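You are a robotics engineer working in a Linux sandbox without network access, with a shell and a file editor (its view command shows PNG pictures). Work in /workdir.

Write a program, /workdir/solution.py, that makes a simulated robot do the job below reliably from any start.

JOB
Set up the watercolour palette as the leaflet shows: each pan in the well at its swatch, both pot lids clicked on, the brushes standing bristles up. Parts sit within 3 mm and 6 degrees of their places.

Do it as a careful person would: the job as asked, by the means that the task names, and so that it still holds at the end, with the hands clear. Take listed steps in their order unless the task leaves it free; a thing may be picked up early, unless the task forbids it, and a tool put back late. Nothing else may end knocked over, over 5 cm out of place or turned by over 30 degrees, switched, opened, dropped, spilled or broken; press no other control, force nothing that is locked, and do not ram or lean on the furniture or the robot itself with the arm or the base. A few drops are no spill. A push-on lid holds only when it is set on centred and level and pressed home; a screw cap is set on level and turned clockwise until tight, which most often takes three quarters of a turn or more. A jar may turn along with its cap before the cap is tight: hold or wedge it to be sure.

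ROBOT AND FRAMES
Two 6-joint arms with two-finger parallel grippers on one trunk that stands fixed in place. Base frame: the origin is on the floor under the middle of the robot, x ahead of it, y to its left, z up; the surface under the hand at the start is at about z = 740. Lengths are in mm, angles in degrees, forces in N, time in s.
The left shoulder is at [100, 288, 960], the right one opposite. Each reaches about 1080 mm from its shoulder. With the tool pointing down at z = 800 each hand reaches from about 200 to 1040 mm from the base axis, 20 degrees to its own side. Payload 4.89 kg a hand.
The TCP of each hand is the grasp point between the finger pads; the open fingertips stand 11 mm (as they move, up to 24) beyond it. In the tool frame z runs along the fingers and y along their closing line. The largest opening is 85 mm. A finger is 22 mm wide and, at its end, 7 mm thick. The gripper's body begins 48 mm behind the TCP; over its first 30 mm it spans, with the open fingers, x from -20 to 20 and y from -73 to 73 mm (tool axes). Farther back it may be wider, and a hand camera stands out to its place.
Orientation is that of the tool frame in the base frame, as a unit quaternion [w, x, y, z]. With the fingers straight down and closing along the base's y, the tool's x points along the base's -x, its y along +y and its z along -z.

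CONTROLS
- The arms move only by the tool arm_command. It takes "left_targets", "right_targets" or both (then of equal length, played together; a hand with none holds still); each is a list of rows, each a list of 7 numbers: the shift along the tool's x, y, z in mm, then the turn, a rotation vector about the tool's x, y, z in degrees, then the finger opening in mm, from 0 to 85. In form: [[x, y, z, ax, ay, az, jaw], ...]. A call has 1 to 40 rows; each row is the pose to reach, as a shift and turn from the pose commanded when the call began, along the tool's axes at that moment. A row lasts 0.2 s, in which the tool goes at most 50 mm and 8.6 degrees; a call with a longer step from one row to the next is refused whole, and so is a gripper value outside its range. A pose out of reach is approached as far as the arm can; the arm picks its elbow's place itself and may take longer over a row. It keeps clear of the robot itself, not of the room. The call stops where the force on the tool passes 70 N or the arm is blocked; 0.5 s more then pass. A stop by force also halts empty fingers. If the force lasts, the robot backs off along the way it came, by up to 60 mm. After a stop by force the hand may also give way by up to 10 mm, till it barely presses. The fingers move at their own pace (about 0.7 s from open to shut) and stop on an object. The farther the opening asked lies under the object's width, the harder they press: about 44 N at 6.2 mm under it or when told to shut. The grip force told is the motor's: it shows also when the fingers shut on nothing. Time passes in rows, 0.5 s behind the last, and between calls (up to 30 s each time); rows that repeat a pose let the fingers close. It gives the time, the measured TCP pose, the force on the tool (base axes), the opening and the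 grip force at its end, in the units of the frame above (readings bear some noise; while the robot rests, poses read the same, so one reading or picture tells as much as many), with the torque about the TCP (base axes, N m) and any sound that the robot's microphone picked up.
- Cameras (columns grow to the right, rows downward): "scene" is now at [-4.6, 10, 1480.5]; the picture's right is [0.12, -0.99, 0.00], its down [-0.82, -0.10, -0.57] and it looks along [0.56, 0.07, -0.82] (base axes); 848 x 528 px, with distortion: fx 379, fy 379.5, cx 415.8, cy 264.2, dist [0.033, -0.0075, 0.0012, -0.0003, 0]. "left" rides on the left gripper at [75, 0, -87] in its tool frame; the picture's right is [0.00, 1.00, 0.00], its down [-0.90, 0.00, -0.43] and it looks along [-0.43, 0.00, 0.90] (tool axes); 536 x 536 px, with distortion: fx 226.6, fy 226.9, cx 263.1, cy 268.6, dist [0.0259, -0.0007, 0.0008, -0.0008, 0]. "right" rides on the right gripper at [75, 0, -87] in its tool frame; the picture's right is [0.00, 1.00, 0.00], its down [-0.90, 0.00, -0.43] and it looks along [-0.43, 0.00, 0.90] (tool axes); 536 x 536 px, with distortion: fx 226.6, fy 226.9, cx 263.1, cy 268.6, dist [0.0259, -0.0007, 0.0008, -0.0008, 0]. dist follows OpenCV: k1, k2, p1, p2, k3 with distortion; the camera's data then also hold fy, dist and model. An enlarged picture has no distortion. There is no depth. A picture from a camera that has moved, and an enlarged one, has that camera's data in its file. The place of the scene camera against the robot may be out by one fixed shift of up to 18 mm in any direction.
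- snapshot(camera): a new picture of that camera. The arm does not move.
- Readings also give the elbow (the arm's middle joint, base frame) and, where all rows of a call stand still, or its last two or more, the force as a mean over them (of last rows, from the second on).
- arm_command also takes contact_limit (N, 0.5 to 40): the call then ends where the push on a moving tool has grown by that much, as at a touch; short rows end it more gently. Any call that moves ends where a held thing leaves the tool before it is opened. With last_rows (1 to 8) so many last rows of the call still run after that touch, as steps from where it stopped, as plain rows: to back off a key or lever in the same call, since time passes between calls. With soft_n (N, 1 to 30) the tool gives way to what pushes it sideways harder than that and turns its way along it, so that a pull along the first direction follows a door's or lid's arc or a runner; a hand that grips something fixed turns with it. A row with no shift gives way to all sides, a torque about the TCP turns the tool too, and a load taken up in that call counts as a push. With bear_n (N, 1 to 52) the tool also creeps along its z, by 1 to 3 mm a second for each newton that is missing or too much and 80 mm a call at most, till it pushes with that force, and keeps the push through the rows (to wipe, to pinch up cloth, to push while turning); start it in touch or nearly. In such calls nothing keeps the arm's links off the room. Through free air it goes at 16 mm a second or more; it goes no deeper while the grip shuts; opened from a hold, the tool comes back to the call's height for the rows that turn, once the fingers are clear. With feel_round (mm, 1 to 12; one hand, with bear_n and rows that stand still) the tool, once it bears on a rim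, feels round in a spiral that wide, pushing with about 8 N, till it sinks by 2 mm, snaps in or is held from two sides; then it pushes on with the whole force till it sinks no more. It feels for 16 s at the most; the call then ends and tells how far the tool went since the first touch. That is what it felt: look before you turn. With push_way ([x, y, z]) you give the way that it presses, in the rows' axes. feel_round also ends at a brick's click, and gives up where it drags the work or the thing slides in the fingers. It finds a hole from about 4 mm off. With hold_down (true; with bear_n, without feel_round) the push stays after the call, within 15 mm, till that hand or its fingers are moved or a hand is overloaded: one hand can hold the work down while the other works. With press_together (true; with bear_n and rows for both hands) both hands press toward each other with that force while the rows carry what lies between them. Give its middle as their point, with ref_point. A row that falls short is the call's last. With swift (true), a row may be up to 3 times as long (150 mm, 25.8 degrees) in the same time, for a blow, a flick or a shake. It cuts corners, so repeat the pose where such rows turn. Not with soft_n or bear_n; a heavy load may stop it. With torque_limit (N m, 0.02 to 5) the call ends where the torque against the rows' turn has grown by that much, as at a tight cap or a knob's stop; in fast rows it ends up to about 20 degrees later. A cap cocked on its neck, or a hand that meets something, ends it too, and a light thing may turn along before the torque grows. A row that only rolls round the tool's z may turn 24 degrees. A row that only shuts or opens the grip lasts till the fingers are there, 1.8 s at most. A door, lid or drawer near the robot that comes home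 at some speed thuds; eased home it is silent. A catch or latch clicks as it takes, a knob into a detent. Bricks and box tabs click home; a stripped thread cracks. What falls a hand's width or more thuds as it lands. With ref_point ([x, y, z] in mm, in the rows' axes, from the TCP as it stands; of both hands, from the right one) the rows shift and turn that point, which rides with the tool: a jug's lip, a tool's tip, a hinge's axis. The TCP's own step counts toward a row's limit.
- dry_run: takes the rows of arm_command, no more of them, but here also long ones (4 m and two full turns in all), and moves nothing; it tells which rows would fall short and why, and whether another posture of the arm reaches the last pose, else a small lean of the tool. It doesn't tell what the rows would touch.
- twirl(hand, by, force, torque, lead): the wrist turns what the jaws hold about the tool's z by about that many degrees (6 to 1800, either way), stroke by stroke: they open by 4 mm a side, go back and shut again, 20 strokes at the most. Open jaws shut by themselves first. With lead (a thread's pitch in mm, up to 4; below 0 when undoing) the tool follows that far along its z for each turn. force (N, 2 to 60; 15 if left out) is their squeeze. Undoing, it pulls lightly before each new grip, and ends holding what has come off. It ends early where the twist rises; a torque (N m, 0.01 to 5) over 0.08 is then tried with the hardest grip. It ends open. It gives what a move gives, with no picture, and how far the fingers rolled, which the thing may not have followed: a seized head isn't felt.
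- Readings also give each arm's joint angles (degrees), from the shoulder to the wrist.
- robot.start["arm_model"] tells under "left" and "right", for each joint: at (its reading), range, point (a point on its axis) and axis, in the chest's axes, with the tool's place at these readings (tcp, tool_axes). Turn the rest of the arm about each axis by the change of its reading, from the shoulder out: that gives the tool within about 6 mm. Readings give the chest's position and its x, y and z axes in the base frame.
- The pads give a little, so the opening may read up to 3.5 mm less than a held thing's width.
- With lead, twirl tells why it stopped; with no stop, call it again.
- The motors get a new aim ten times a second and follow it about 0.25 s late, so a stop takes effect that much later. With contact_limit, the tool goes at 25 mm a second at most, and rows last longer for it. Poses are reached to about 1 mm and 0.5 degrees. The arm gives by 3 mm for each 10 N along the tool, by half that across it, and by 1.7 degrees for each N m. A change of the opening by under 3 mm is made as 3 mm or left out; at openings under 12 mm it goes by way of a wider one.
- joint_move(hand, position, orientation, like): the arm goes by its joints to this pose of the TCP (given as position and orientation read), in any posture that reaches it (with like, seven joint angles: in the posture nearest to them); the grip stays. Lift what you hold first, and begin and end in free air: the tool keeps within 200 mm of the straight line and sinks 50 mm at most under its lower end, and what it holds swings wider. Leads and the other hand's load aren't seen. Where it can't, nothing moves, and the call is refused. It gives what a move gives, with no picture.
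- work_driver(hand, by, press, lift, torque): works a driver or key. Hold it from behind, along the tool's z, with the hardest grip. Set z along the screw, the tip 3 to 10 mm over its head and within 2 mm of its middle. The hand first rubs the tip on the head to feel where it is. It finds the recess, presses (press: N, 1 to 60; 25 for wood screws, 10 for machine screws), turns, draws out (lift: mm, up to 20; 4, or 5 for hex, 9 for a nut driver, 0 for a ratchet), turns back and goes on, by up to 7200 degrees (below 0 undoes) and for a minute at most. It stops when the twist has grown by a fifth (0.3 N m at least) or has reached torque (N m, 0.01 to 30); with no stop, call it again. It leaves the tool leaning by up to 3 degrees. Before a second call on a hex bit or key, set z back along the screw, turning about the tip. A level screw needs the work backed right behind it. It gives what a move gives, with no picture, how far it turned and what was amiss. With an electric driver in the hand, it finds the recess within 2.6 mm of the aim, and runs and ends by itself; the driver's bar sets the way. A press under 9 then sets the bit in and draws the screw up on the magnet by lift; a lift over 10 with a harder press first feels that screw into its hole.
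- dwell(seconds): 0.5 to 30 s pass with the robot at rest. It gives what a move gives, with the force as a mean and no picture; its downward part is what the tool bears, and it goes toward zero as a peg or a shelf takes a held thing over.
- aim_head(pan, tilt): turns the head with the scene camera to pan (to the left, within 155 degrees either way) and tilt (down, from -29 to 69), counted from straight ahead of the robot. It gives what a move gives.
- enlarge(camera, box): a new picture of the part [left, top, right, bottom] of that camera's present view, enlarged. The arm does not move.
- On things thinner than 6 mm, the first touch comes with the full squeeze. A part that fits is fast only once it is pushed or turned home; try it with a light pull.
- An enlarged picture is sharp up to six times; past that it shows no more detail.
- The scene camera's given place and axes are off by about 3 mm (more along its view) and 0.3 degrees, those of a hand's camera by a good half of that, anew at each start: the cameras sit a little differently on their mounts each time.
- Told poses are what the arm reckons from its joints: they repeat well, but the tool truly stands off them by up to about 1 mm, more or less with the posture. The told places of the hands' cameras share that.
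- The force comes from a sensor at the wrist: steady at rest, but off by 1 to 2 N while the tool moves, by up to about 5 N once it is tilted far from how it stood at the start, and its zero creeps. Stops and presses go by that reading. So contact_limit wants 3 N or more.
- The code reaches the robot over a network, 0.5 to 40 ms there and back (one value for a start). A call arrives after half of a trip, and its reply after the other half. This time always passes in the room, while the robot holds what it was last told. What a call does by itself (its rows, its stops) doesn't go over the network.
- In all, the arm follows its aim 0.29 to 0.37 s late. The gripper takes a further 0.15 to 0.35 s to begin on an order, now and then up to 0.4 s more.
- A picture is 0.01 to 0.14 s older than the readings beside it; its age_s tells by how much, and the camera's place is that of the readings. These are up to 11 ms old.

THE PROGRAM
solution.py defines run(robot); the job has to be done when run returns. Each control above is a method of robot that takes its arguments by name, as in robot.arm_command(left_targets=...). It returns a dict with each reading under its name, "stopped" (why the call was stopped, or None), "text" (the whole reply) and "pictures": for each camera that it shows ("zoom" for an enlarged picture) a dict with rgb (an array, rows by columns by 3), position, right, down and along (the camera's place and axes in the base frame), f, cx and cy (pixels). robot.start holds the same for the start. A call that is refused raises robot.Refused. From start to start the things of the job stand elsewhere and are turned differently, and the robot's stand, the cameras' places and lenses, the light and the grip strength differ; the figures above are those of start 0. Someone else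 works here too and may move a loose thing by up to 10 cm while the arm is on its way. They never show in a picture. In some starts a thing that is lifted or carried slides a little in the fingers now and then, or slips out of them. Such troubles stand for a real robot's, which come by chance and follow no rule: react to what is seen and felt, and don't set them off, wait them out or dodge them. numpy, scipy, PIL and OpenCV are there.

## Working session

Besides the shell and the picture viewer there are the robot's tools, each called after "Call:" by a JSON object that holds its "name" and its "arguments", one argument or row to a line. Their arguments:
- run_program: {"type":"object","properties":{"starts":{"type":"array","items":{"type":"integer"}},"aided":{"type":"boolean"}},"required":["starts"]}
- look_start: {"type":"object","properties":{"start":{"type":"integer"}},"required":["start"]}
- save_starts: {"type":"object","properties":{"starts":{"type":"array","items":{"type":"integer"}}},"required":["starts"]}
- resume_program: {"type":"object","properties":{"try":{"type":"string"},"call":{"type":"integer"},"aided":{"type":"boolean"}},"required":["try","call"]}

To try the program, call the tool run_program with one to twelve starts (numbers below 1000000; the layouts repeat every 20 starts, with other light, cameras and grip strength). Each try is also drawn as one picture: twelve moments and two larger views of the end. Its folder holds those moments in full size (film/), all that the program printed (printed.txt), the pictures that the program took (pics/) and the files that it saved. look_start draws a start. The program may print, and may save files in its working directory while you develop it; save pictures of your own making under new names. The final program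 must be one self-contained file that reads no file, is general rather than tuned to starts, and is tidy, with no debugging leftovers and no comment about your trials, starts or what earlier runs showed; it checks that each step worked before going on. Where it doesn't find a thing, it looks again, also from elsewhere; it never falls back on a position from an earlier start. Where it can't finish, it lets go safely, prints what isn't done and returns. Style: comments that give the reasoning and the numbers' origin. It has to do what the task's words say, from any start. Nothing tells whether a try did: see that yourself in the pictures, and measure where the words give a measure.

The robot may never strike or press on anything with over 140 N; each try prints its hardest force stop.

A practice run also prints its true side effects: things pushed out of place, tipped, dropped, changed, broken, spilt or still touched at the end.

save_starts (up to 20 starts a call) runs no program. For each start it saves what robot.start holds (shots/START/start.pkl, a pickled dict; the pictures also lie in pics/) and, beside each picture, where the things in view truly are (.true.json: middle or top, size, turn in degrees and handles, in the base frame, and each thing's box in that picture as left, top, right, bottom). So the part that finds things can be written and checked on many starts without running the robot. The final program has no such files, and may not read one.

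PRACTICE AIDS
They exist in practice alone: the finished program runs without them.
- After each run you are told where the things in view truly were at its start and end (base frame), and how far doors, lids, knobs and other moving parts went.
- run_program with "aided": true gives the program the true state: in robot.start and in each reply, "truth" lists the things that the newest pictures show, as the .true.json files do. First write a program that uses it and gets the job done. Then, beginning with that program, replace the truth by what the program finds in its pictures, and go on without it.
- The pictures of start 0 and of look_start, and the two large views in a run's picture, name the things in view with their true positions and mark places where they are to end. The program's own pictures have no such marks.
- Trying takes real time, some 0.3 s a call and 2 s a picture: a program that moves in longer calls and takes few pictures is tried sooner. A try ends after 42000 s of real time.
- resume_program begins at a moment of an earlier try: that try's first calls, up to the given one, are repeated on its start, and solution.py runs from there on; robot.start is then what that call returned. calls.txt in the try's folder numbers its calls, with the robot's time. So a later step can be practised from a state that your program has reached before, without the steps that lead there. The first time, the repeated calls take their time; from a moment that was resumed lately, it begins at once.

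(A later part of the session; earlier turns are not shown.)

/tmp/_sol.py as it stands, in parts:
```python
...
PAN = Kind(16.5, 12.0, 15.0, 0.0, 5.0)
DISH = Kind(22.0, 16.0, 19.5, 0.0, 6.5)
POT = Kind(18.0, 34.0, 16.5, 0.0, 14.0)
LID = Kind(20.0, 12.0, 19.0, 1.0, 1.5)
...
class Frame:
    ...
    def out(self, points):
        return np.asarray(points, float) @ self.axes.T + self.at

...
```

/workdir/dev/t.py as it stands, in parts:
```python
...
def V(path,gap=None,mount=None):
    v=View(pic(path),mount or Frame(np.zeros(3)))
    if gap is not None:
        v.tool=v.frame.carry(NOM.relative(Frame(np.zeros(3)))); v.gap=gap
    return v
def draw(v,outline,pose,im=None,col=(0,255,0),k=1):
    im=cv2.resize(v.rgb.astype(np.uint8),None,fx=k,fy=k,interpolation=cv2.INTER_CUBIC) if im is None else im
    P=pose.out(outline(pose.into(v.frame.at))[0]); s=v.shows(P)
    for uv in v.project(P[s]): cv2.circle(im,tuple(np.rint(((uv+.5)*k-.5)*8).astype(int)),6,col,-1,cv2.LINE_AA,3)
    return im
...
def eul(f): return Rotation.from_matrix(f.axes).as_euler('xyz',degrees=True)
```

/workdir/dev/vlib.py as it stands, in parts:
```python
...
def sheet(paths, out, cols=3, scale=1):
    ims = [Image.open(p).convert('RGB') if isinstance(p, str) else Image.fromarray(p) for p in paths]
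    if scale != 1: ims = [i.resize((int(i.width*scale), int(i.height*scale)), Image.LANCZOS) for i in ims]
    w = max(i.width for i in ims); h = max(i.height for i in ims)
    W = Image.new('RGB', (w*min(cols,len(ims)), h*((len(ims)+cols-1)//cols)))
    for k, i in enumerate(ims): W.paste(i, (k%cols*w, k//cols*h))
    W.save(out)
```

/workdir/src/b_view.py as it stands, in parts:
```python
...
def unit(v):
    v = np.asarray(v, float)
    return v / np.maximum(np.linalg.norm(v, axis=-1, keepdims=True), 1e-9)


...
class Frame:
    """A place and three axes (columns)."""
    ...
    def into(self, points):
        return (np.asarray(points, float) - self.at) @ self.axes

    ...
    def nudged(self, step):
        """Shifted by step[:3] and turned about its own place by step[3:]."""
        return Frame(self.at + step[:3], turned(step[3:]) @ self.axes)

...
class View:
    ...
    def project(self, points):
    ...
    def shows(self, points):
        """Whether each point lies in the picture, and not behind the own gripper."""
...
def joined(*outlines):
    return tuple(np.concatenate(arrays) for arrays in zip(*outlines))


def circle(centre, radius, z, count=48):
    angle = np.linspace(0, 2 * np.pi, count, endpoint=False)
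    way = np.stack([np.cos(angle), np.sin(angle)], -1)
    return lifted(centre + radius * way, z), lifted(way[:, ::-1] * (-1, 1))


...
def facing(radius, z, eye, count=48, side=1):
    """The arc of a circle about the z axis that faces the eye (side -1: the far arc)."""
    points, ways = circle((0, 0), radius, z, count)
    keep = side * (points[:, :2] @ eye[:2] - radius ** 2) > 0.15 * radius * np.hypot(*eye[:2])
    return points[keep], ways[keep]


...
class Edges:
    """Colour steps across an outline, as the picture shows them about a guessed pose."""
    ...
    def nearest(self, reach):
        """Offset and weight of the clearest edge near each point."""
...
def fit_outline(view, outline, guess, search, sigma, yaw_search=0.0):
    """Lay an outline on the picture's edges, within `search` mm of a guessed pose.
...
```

View /workdir/v/a.png

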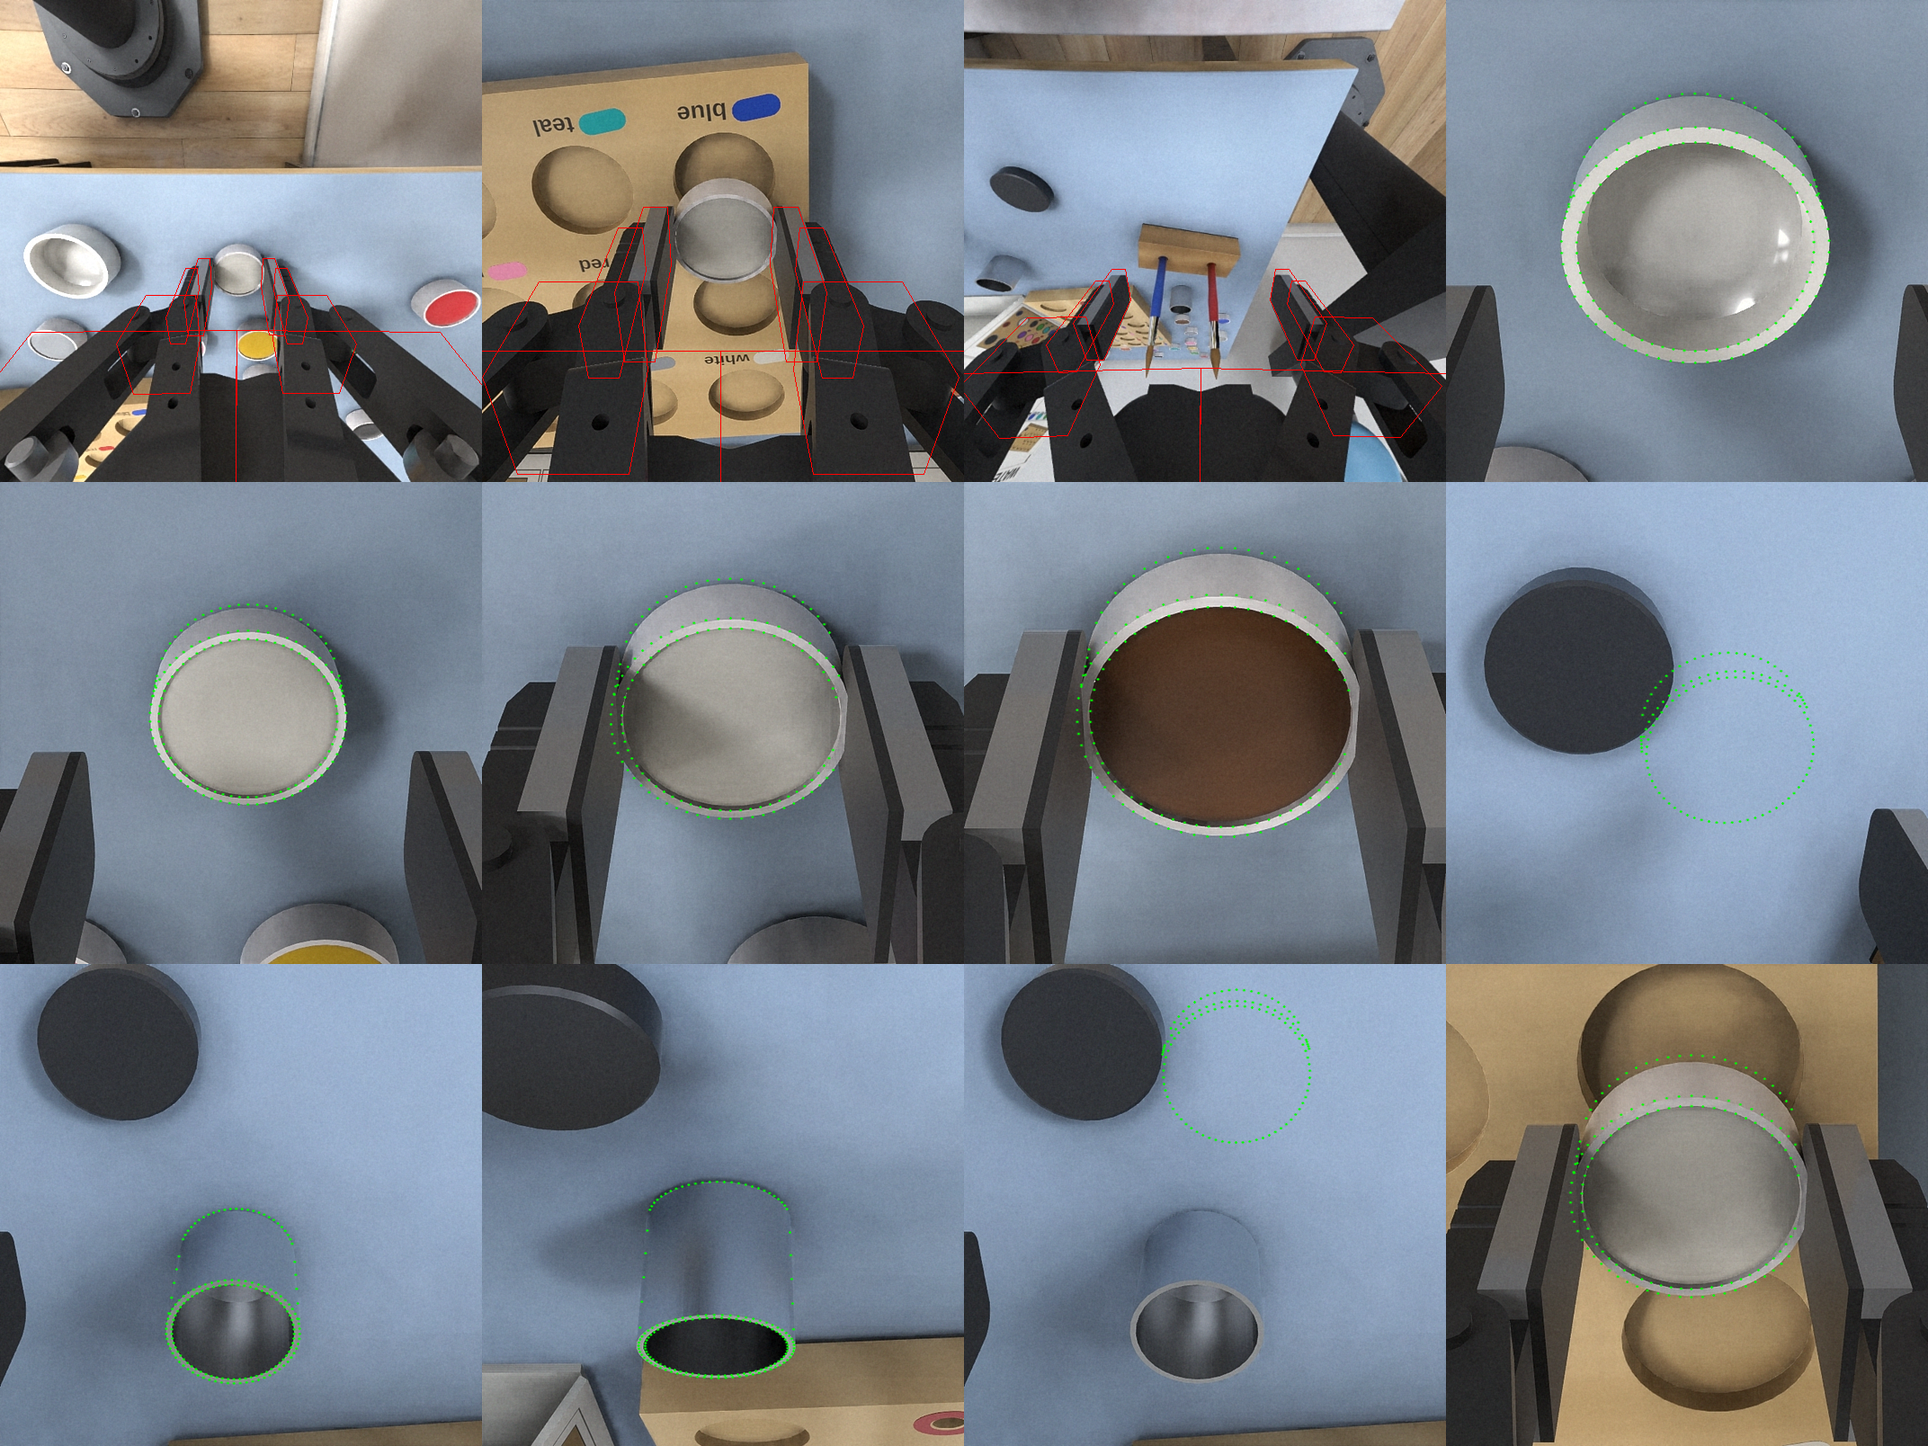

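```bash
cd /workdir; cat > dev/t2.py <<'EOF'
exec(open('dev/t.py').read())
R='runs/006_start0/pics/'
def shape(kind,p):
    def o(eye):
        if kind is LID: return joined(circle((0,0),p[0],p[3],96),facing(kind.radius,p[3]-p[4],eye,96),facing(p[1],p[2],eye,96))
        return joined(circle((0,0),kind.radius,kind.height,96),circle((0,0),p[0],kind.height,96),facing(p[1],p[2],eye,96))
    return o
ims=[]
for kind,p,L in ((PAN,[15,16.3,0.8],[('034_zoom',45,[377,334,740]),('038_zoom',32.6,[377,334,740]),('054_zoom',32.6,[453,118.7,740]),('042_zoom',32.6,[542.3,243,768.3])]),
   (DISH,[19.5,22,0.5],[('032_zoom',56,[369.3,235,739])]),(POT,[16.5,18,0.3],[('025_zoom',85,[667.7,-93.5,741]),('027_zoom',85,[668.1,-90,740.5])]),
   (LID,[19.5,20,0,11,1],[('021_zoom',85,[570,-205,740]),('025_zoom',85,[684,-158,740])])):
    vs=[V(R+n,g) for n,g,_ in L]; poses=[Frame(np.array(a,float)) for _,_,a in L]; p=np.array(p,float)
    poses=[fit_outline(v,shape(kind,p),q,15 if kind is LID else 2,[9,9,5,1,1,.01]).pose for v,q in zip(vs,poses)]
    for it,reach in enumerate((6,5,4,3,3,2,2,2)):
        rows=[];rhs=[];W=[]
        for i,(v,q) in enumerate(zip(vs,poses)):
            eye=q.into(v.frame.at); loc,ways=shape(kind,p)(eye); s=v.shows(q.out(loc))
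            e=Edges(v,shape(kind,p),q,reach); off,w=e.nearest(reach)
            uv=v.project(q.out(loc[s])); al=unit(v.project(q.out(loc[s]+.05*ways[s]))-uv); ac=al[:,::-1]*(1,-1)
            J=np.zeros((len(uv),len(p)+6*len(vs))); J[:,len(p)+6*i:len(p)+6*i+6]=e.slopes
            for k in range(len(p)):
                l2=shape(kind,p+1e-5*np.eye(len(p))[k])(eye)[0]; J[:,k]=((v.project(q.out(l2[s]))-uv)*ac).sum(1)/1e-5
            rows.append(J);rhs.append(off);W.append(w/(1+(off/(.4*reach))**2))
        J=np.vstack(rows);b=np.concatenate(rhs);w=np.concatenate(W)
        pr=np.r_[[.3]*len(p),[.01,.01,.01,30,30,100]*len(vs)]
        d=np.linalg.solve(J.T@(w[:,None]*J)+np.diag(pr),J.T@(w*b)); p+=d[:len(p)]
        poses=[q.nudged(d[len(p)+6*i:][:6]) for i,q in enumerate(poses)]
    print(kind,p,np.median(abs(b)))
    for v,q in zip(vs,poses): print('   ',q.at,eul(q))
    ims.append(draw(vs[0],shape(kind,p),poses[0],k=1.5))
sheet([ims[0],ims[3]],'v/a.png',2)
EOF
python3 dev/t2.py
```

```text
Kind(radius=16.5, height=12.0, inner=15.0, chamfer=0.0, grip=5.0) [15.23 16.51  1.47] 0.11269719898700714
    [377.18 333.8  739.09] [-0.13 -0.02 -0.  ]
    [377.38 334.13 739.11] [-0.16  0.03  0.  ]
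    [453.18 118.54 739.15] [-0.16  0.07  0.  ]
    [543.5  242.87 766.67] [-0.15  0.02  0.  ]
Kind(radius=22.0, height=16.0, inner=19.5, chamfer=0.0, grip=6.5) [19.44 22.    1.49] 0.12556016072630882
    [369.21 235.07 738.99] [-0.16  0.08 -0.  ]
Kind(radius=18.0, height=34.0, inner=16.5, chamfer=0.0, grip=14.0) [16.4  17.76  0.93] 0.11502839624881744
    [667.69 -93.81 741.44] [ 0.01 -0.06 -0.  ]
    [668.12 -94.3  742.11] [-0.03 -0.07  0.  ]
Kind(radius=20.0, height=12.0, inner=19.0, chamfer=1.0, grip=1.5) [20.07 19.98  0.54 10.47  0.34] 0.24155791569501162
    [ 570.18 -213.68  743.76] [-0.4   0.07 -0.  ]
    [ 697.56 -164.78  738.62] [-0.22 -0.59  0.  ]
```

View /workdir/v/a.png

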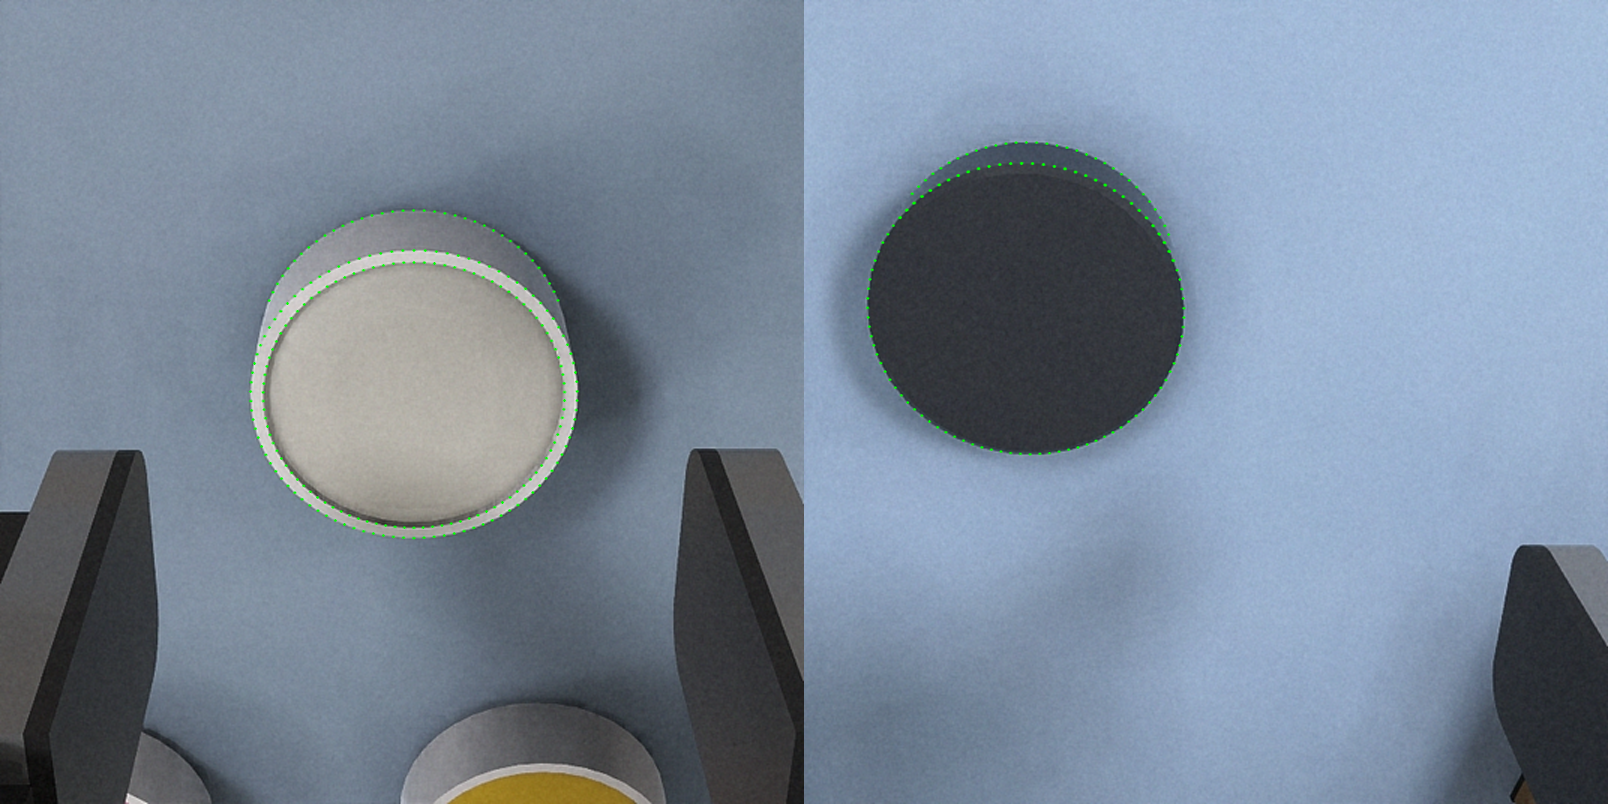

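```bash
cd /workdir; cat > dev/t3.py <<'EOF'
exec(open('dev/t.py').read())
R='runs/006_start0/pics/'
def shape(p):
    def o(eye):
        return joined(facing(p[0],p[2],eye,96),circle((0,0),p[1],p[2]-p[3],96) if eye[2]>np.hypot(*eye[:2]) else joined(facing(p[1],p[2]-p[3],eye,96),facing(p[0],p[2],eye,96,-1)),facing(p[1],p[4],eye,96))
    return o
L=[('021_zoom',85,[570,-213,741.5]),('025_zoom',85,[697,-164.8,741.5]),('027_zoom',85,[697,-164.8,741.5])]
vs=[V(R+n,g) for n,g,_ in L]; poses=[Frame(np.array(a,float)) for _,_,a in L]; p=np.array([19,20.3,10.5,1.2,0.])
poses=[fit_outline(v,shape(p),q,5,[9,9,.1,.1,.1,.01]).pose for v,q in zip(vs,poses)]
for it,reach in enumerate((6,5,5,4,4,3,3,2,2,2)):
    rows=[];rhs=[];W=[]
    for i,(v,q) in enumerate(zip(vs,poses)):
        eye=q.into(v.frame.at); loc,ways=shape(p)(eye); s=v.shows(q.out(loc))
        e=Edges(v,shape(p),q,reach); e.strength*=2; off,w=e.nearest(reach)
        uv=v.project(q.out(loc[s])); al=unit(v.project(q.out(loc[s]+.05*ways[s]))-uv); ac=al[:,::-1]*(1,-1)
        J=np.zeros((len(uv),len(p)+6*len(vs))); J[:,len(p)+6*i:len(p)+6*i+6]=e.slopes
        for k in range(len(p)):
            l2=shape(p+1e-6*np.eye(len(p))[k])(eye)[0]; J[:,k]=((v.project(q.out(l2[s]))-uv)*ac).sum(1)/1e-6
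        rows.append(J);rhs.append(off);W.append(w/(1+(off/(.4*reach))**2))
    J=np.vstack(rows);b=np.concatenate(rhs);w=np.concatenate(W)
    pr=np.r_[[.3]*4,1e5,[.01,.01,1e5,1e4,1e4,100]*len(vs)]
    d=np.linalg.solve(J.T@(w[:,None]*J)+np.diag(pr),J.T@(w*b)); p+=d[:len(p)]
    poses=[q.nudged(d[len(p)+6*i:][:6]) for i,q in enumerate(poses)]
print(p,np.median(abs(b)),[q.at for q in poses])
ims=[]
for v,q in zip(vs,poses):
    v.rgb=np.clip(v.rgb*2,0,255); ims.append(draw(v,shape(p),q,k=2)[:620,:620])
sheet(ims,'v/a.png',3)
EOF
python3 dev/t3.py
```

```text
[19.51 20.45 11.18  1.17  0.  ] 0.15413932129740715 [array([ 570.39, -212.45,  741.51]), array([ 696.73, -166.38,  741.5 ]), array([ 697.27, -166.26,  741.5 ])]
```

View /workdir/v/a.png

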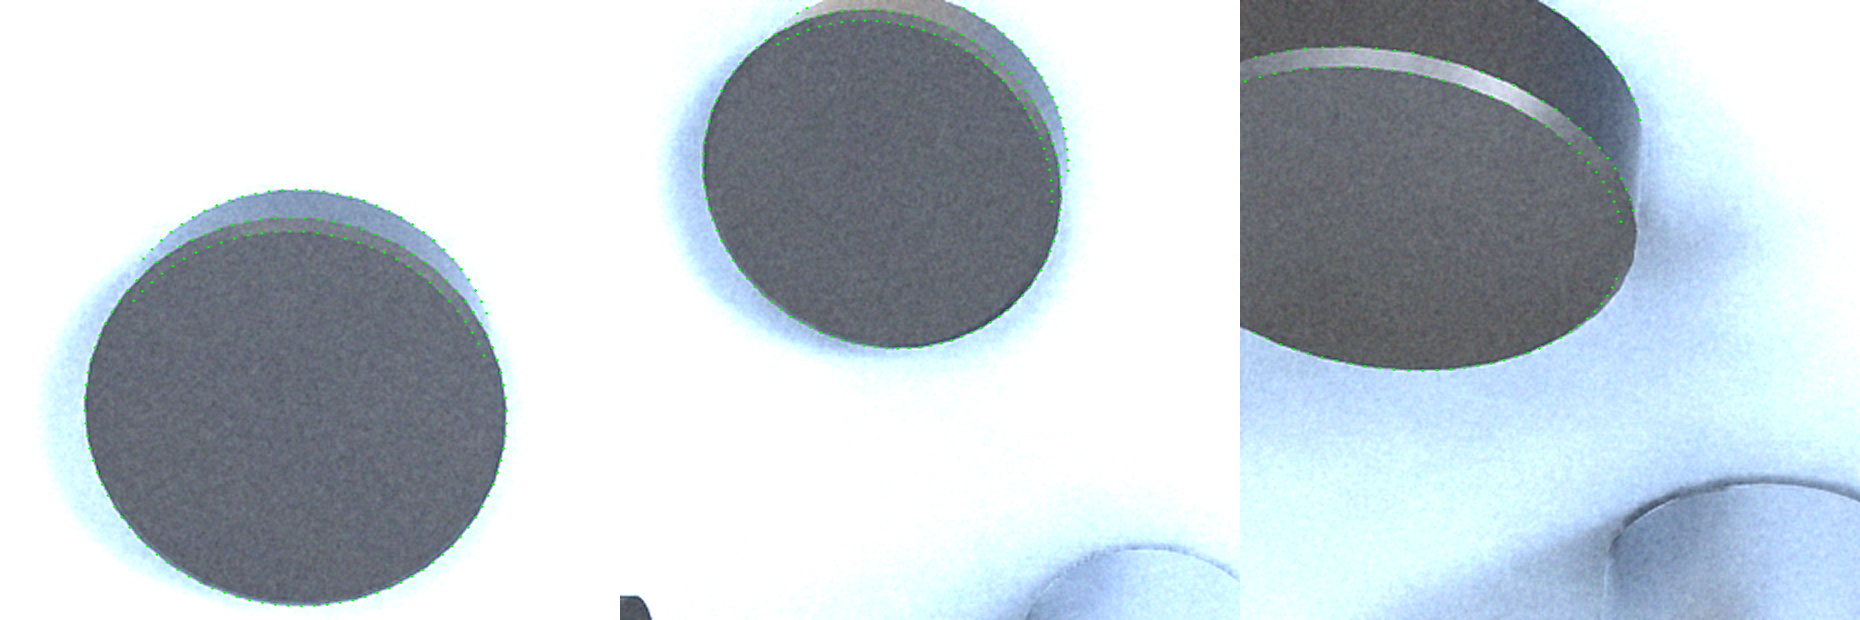

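```bash
cd /workdir && ls && cat src/a_head.py && cat src/b_view.py
```

```text
dev
pics
runs
shots
solution.py
src
start0
v
"""Set up the watercolour palette as its leaflet shows.

The scene camera finds the things; the hand cameras measure them.  A part is
placed by measuring it in the fingers and the palette in the same camera, so
that the camera's own errors cancel, and is then lowered until it is felt.
Lengths are in mm, angles in degrees and forces in N, in the base frame.
"""
from dataclasses import dataclass, field, replace

import cv2
import numpy as np
from scipy.ndimage import gaussian_filter1d, maximum_filter
from scipy.optimize import least_squares, linear_sum_assignment
from scipy.spatial.transform import Rotation

TABLE = 740.0
UP = np.array([0.0, 0.0, 1.0])


# ---------------------------------------------------------------- the parts
# All sizes were measured in enlarged pictures, scaled by the palette's length.

@dataclass(frozen=True)
class Kind:
    """A round part; its frame lies in the middle of its foot, z up."""
    radius: float
    height: float
    inner: float        # radius of the second edge on its top
    chamfer: float      # how far the outer edge lies under the top
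    grip: float         # height of the fingertips over its foot when held


PAN = Kind(16.5, 12.0, 15.0, 0.0, 5.0)
DISH = Kind(22.0, 16.0, 19.5, 0.0, 6.5)
POT = Kind(18.0, 34.0, 16.5, 0.0, 14.0)
LID = Kind(20.0, 12.0, 19.0, 1.0, 1.5)
BRUSH = Kind(4.9, 135.0, 4.2, 0.0, 67.0)

# The palette's frame lies in the middle of its top, x along its length.
PALETTE = np.array([300.0, 172.0, 22.0])
PAN_WELLS = np.array([(-122.0 + 48 * i, 58.0 - 54 * j) for j in range(3) for i in range(4)])
SWATCHES = PAN_WELLS + (-12.0, -24.0)
POT_WELLS = np.array([(73.0, 54.0), (124.0, 54.0)])
DISH_WELL = np.array([78.0, -40.0])
HOLES = {'red': np.array([132.0, -8.0]), 'blue': np.array([132.0, -60.0])}
PLAY = 0.5          # a well's radius exceeds its part's by this
BLOCK = np.array([112.0, 50.0, 28.0])
BLOCK_HOLE = 28.0   # the brushes stand this far from the block's middle
LEAFLET = np.array([420.0, 150.0, 260.0])   # width, set-back and height of its top edge


# ----------------------------------------------------------------- geometry

def unit(v):
    v = np.asarray(v, float)
    return v / np.maximum(np.linalg.norm(v, axis=-1, keepdims=True), 1e-9)


def turned(vector):
    """The rotation matrix of a rotation vector in degrees."""
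    return Rotation.from_rotvec(vector, degrees=True).as_matrix()


def lifted(xy, z=0.0):
    xy = np.asarray(xy, float)[..., :2]
    return np.concatenate([xy, np.broadcast_to(z, xy.shape[:-1])[..., None]], -1)


def apart(a, b):
    """Distance seen from above."""
    return np.linalg.norm(np.asarray(a)[..., :2] - np.asarray(b)[..., :2], axis=-1)


def box_corners(low, high):
    return np.array([(x, y, z) for x in (low[0], high[0]) for y in (low[1], high[1])
                     for z in (low[2], high[2])], float)


def box_distance(points, low, high):
    """Distance to an upright box; below zero inside it."""
    over = np.maximum(low - points, points - high)
    return np.linalg.norm(np.maximum(over, 0), axis=-1) + np.minimum(over.max(-1), 0)


@dataclass
class Frame:
    """A place and three axes (columns)."""
    at: np.ndarray
    axes: np.ndarray = field(default_factory=lambda: np.eye(3))

    @staticmethod
    def level(at, yaw):
        return Frame(np.array(at, float), turned([0, 0, yaw]))

    def out(self, points):
        return np.asarray(points, float) @ self.axes.T + self.at

    def into(self, points):
        return (np.asarray(points, float) - self.at) @ self.axes

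    def carry(self, inner):
        return Frame(self.out(inner.at), self.axes @ inner.axes)

    def relative(self, other):
        return Frame(self.into(other.at), self.axes.T @ other.axes)

    def nudged(self, step):
        """Shifted by step[:3] and turned about its own place by step[3:]."""
        return Frame(self.at + step[:3], turned(step[3:]) @ self.axes)

    @property
    def yaw(self):
        return np.degrees(np.arctan2(self.axes[1, 0], self.axes[0, 0]))

    @property
    def tilt(self):
        return np.degrees(np.arccos(np.clip(self.axes[2, 2], -1, 1)))


def fingertip(gap):
    """How far the fingertips stand beyond the TCP (felt on a table top)."""
    return float(np.interp(gap, [0, 12, 33, 40, 48, 60, 85],
                           [23.8, 24.1, 23.0, 22.3, 21.2, 18.3, 10.7]))


def hand_boxes(gap):
    """The gripper as boxes (low, high) in the tool frame."""
    tip, half = fingertip(gap), gap / 2
    side = [((-11, half, tip - 38), (11, half + 7.5, tip)),             # pad
            ((-8, half + 7, tip - 45), (8, half + 14, tip - 7)),        # its backing
            ((-14, half + 2, tip - 62), (14, half + 24, tip - 38)),     # links
            ((-20, 0, -95), (20, 60 + 0.16 * gap, tip - 62))]           # knuckles
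    boxes = [(np.array(low, float), np.array(high, float)) for low, high in side]
    boxes += [(np.array([low[0], -high[1], low[2]]), np.array([high[0], -low[1], high[2]]))
              for low, high in boxes]
    return boxes


# ----------------------------------------------------------------- pictures

class View:
    """A picture with its camera.  `mount` corrects the camera's told place."""

    def __init__(self, picture, mount, tool=None, gap=None):
        u, _, vt = np.linalg.svd(np.array([picture[k] for k in ('right', 'down', 'along')]).T)
        self.told = Frame(np.array(picture['position'], float), u @ vt)
        self.frame = self.told.carry(mount)
        self.focal = np.array([picture['f'], picture.get('fy', picture['f'])])
        self.middle = np.array([picture['cx'], picture['cy']])
        self.dist = picture.get('dist', [0.0] * 5)
        self.rgb = np.asarray(picture['rgb'], np.float32)
        self.size = np.array(self.rgb.shape[1::-1])
        self.tool, self.gap = tool, gap

    def project(self, points):
        local = self.frame.into(points)
        depth = np.maximum(local[..., 2], 1e-3)
        x, y = np.clip(local[..., 0] / depth, -3, 3), np.clip(local[..., 1] / depth, -3, 3)
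        k1, k2, p1, p2, k3 = self.dist
        r2 = np.minimum(x * x + y * y, 4.0)     # the lens model folds back beyond the picture
        swell = 1 + r2 * (k1 + r2 * (k2 + r2 * k3))
        bent = np.stack([x * swell + 2 * p1 * x * y + p2 * (r2 + 2 * x * x),
                         y * swell + 2 * p2 * x * y + p1 * (r2 + 2 * y * y)], -1)
        return bent * self.focal + self.middle

    def scale(self, point):
        """Pixels to the millimetre at that point."""
        return self.focal[0] / max(self.frame.into(point)[2], 1.0)

    def pixels(self, uv, image=None):
        uv = np.asarray(uv, np.float32)
        grid = uv if uv.ndim == 3 else uv.reshape(-1, 1, 2)
        image = self.rgb if image is None else image
        values = cv2.remap(image, grid[..., 0].copy(), grid[..., 1].copy(), cv2.INTER_LINEAR,
                           borderMode=cv2.BORDER_REPLICATE)
        return values.reshape(uv.shape[:-1] + image.shape[2:])

    def colours(self, points):
        return self.pixels(self.project(points))

    def crosses(self, points, frame, low, high):
        """Whether the line of sight to each point meets that box of that frame."""
        eye = frame.into(self.frame.at)
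        ray = frame.into(points) - eye
        ray = np.where(np.abs(ray) < 1e-6, 1e-6, ray)
        a, b = (low - eye) / ray, (high - eye) / ray
        enter, leave = np.minimum(a, b).max(-1), np.maximum(a, b).min(-1)
        return (enter < leave) & (enter < 1) & (leave > 0)

    def shows(self, points):
        """Whether each point lies in the picture, and not behind the own gripper."""
        uv = self.project(points)
        seen = ((uv > 2) & (uv < self.size - 3)).all(-1)
        if self.tool is not None:
            for low, high in hand_boxes(self.gap):
                seen &= ~self.crosses(points, self.tool, low - 0.7, high + 0.7)
        return seen


class Grid:
    """A patch of the table; rows run along x, columns along y."""

    def __init__(self, low, high, step):
        self.low, self.step = np.array(low[:2], float), step
        axes = [np.arange(low[i], high[i], step) for i in (0, 1)]
        self.xy = np.stack(np.meshgrid(*axes, indexing='ij'), -1)

    def points(self, z):
        return lifted(self.xy, z)

    def place(self, cell):
        return self.low + np.asarray(cell, float) * self.step


def tone(rgb):
    """Log brightness, red over blue, and green over both: light only adds to these."""
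    r, g, b = np.moveaxis(np.log(np.asarray(rgb, np.float32) + 12.0), -1, 0)
    return np.stack([(r + g + b) / 3, r - b, g - (r + b) / 2], -1)


# ------------------------------------------------- fitting outlines to edges
# An outline is a pair of arrays: points on a thing's edges, and the edges' ways.

def joined(*outlines):
    return tuple(np.concatenate(arrays) for arrays in zip(*outlines))


def circle(centre, radius, z, count=48):
    angle = np.linspace(0, 2 * np.pi, count, endpoint=False)
    way = np.stack([np.cos(angle), np.sin(angle)], -1)
    return lifted(centre + radius * way, z), lifted(way[:, ::-1] * (-1, 1))


def line(start, end, count):
    start, end = np.array(start, float), np.array(end, float)
    share = (np.arange(count)[:, None] + 0.5) / count
    return start + share * (end - start), np.tile(unit(end - start), (count, 1))


def facing(radius, z, eye, count=48, side=1):
    """The arc of a circle about the z axis that faces the eye (side -1: the far arc)."""
    points, ways = circle((0, 0), radius, z, count)
    keep = side * (points[:, :2] @ eye[:2] - radius ** 2) > 0.15 * radius * np.hypot(*eye[:2])
    return points[keep], ways[keep]


def flanks(eye, foot, top, count):
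    """Both silhouette lines of a cone about the z axis; foot and top are (radius, z)."""
    distance = np.hypot(*eye[:2])
    if distance < 1.5 * max(foot[0], top[0]):
        return np.zeros((0, 3)), np.zeros((0, 3))
    lines = []
    for side in (1, -1):
        angle = np.arctan2(eye[1], eye[0]) + side * np.arccos(foot[0] / distance)
        way = np.array([np.cos(angle), np.sin(angle)])
        lines.append(line(lifted(foot[0] * way, foot[1]), lifted(top[0] * way, top[1]), count))
    return joined(*lines)


def round_outline(kind, sunk=False):
    """The edges of a round part as a function of the eye's place; a well hides its foot."""
    def outline(eye):
        edge = kind.height - kind.chamfer
        if kind.chamfer:    # a chamfer hides its own lower edge on the far side
            parts = [circle((0, 0), kind.inner, kind.height, 64), facing(kind.radius, edge, eye, 64)]
        else:
            parts = [circle((0, 0), kind.radius, edge, 64), circle((0, 0), kind.inner, edge, 64)]
        if not sunk:
            parts += [facing(kind.radius, 0, eye, 64),
                      flanks(eye, (kind.radius, 1), (kind.radius, edge - 1), 5)]
        return joined(*parts)
    return outline


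def top_outline(size, spacing):
    corners = np.array([(-1, -1, 0), (1, -1, 0), (1, 1, 0), (-1, 1, 0)]) * size / 2
    return joined(*[line(a, b, int(np.linalg.norm(b - a) / spacing))
                    for a, b in zip(corners, np.roll(corners, -1, 0))])


def swatch_outline(centre):
    """A swatch is a stroke 15 by 7 mm with round ends, slanted by 7 degrees."""
    points, ways = circle((0, 0), 3.5, 0, 14)
    points[:, 0] += 4 * np.sign(points[:, 0])
    points, ways = joined((points, ways), line((-4, 3.5, 0), (4, 3.5, 0), 4),
                          line((-4, -3.5, 0), (4, -3.5, 0), 4))
    frame = Frame.level(lifted(centre), 7)
    return frame.out(points), ways @ frame.axes.T


def palette_outline(standing=()):
    """The palette's edges, less those behind the (place, radius, height) that stand on it."""
    wells = [(w, PAN) for w in PAN_WELLS] + [(w, POT) for w in POT_WELLS] + [(DISH_WELL, DISH)]
    points, ways = joined(top_outline(PALETTE, 3.0),
                          *[circle(w, kind.radius + PLAY, 0, 32) for w, kind in wells],
                          *[circle(hole, 11.0, 0, 32) for hole in HOLES.values()],
                          *[swatch_outline(s) for s in SWATCHES])

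    def outline(eye):
        keep = np.ones(len(points), bool)
        for place, radius, height in standing:
            for z in np.arange(0, min(height, 0.9 * eye[2]) + 1, 3.0):
                keep &= apart(points + (eye - points) * z / eye[2], place) > radius + 2
        return points[keep], ways[keep]
    return outline


class Edges:
    """Colour steps across an outline, as the picture shows them about a guessed pose."""

    def __init__(self, view, outline, pose, reach):
        local, ways = outline(pose.into(view.frame.at))
        seen = view.shows(pose.out(local))
        points, ways = pose.out(local[seen]), ways[seen] @ pose.axes.T
        self.count = len(points)
        if self.count < 12:
            return
        uv = view.project(points)
        along = unit(view.project(points + 0.05 * ways) - uv)
        across = along[:, ::-1] * (1, -1)
        steps = np.arange(-np.ceil(reach) - 1.5, np.ceil(reach) + 1.6, 0.5)
        rays = uv[:, None] + steps[:, None] * across[:, None]
        profile = sum(view.pixels(rays + k * along[:, None]) for k in (-1, 0, 1)) / 3
        self.strength = np.linalg.norm(profile[:, 3:] - profile[:, :-3], axis=-1)
        self.offsets = (steps[3:] + steps[:-3]) / 2
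        # Pixels that each point moves across its edge, per mm and per degree of the pose.
        self.slopes = np.stack(
            [((view.project(pose.nudged(step).out(local[seen])) - uv) * across).sum(-1) / 0.01
             for step in 0.01 * np.eye(6)], -1)

    def best_of(self, steps, blur):
        """The pose step that lays the outline on most edges, strong or faint."""
        votes = self.strength / (self.strength + 25.0)
        votes = gaussian_filter1d(votes, 2 * blur, axis=1, mode='nearest')
        index = np.rint((steps @ self.slopes.T - self.offsets[0]) * 2).astype(int)
        index = np.clip(index, 0, len(self.offsets) - 1)
        return steps[votes[np.arange(self.count), index].sum(1).argmax()]

    def nearest(self, reach):
        """Offset and weight of the clearest edge near each point."""
        left, mid, right = self.strength[:, :-2], self.strength[:, 1:-1], self.strength[:, 2:]
        offsets = self.offsets[1:-1]
        peak = (mid >= left) & (mid > right) & (np.abs(offsets) <= reach)
        merit = np.where(peak, np.sqrt(mid) * np.exp(-(offsets / reach) ** 2), 0)
        pick = np.arange(self.count), merit.argmax(1)
        a, b, c = left[pick], mid[pick], right[pick]
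        fine = np.clip(0.25 * (a - c) / np.minimum(a - 2 * b + c, -1e-6), -0.25, 0.25)
        # Grain alone makes steps of up to about 7 grey levels.
        return offsets[pick[1]] + fine, (merit[pick] > 0) * np.clip((b - 7) / 14, 0, 1)


@dataclass
class Fit:
    pose: Frame
    support: float      # share of the visible outline that lies on an edge
    count: int          # visible outline points


def fit_outline(view, outline, guess, search, sigma, yaw_search=0.0):
    """Lay an outline on the picture's edges, within `search` mm of a guessed pose.

    sigma holds how far each of the pose's six numbers may be expected to be off.
    """
    scale = view.scale(guess.at)
    pose, sigma = guess, np.array(sigma, float)
    while search * scale > 2:       # ever finer grids of level shifts (and turns)
        pitch = max(search / 12, 1.0 / scale)
        shifts = np.arange(-np.ceil(search / pitch), np.ceil(search / pitch) + 1) * pitch
        yaws = np.linspace(-yaw_search, yaw_search, 9) if yaw_search else [0.0]
        steps = np.array([(x, y, 0, 0, 0, a) for x in shifts for y in shifts for a in yaws])
        edges = Edges(view, outline, pose, 1.5 * (search + 2.5 * yaw_search) * scale + 3)
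        if edges.count < 12:
            return Fit(guess, 0.0, edges.count)
        pose = pose.nudged(edges.best_of(steps, max(0.8, 0.6 * pitch * scale)))
        if pitch * scale < 1.6:
            break
        search, yaw_search = 2 * pitch, yaw_search / 3
    for reach in (3.5, 3.0, 2.5, 2.0, 1.5, 1.5):
        edges = Edges(view, outline, pose, reach)
        if edges.count < 12:
            return Fit(guess, 0.0, edges.count)
        offset, weight = edges.nearest(reach)
        so_far = np.r_[pose.at - guess.at,
                       Rotation.from_matrix(pose.axes @ guess.axes.T).as_rotvec(degrees=True)]
        step = np.zeros(6)
        for _ in range(4):      # least squares in which far edges lose their weight
            miss = offset - edges.slopes @ step
            trust = weight / (1 + (miss / (0.3 * reach)) ** 2) ** 2
            normal = edges.slopes.T @ (trust[:, None] * edges.slopes) + np.diag(sigma ** -2)
            step = np.linalg.solve(normal, edges.slopes.T @ (trust * offset) - so_far / sigma ** 2)
        pose = pose.nudged(step)
    on_edge = np.abs(offset - edges.slopes @ step) < max(0.7, 0.2 * scale)
    return Fit(pose, float(np.mean(on_edge * np.minimum(2 * weight, 1))), edges.count)
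```

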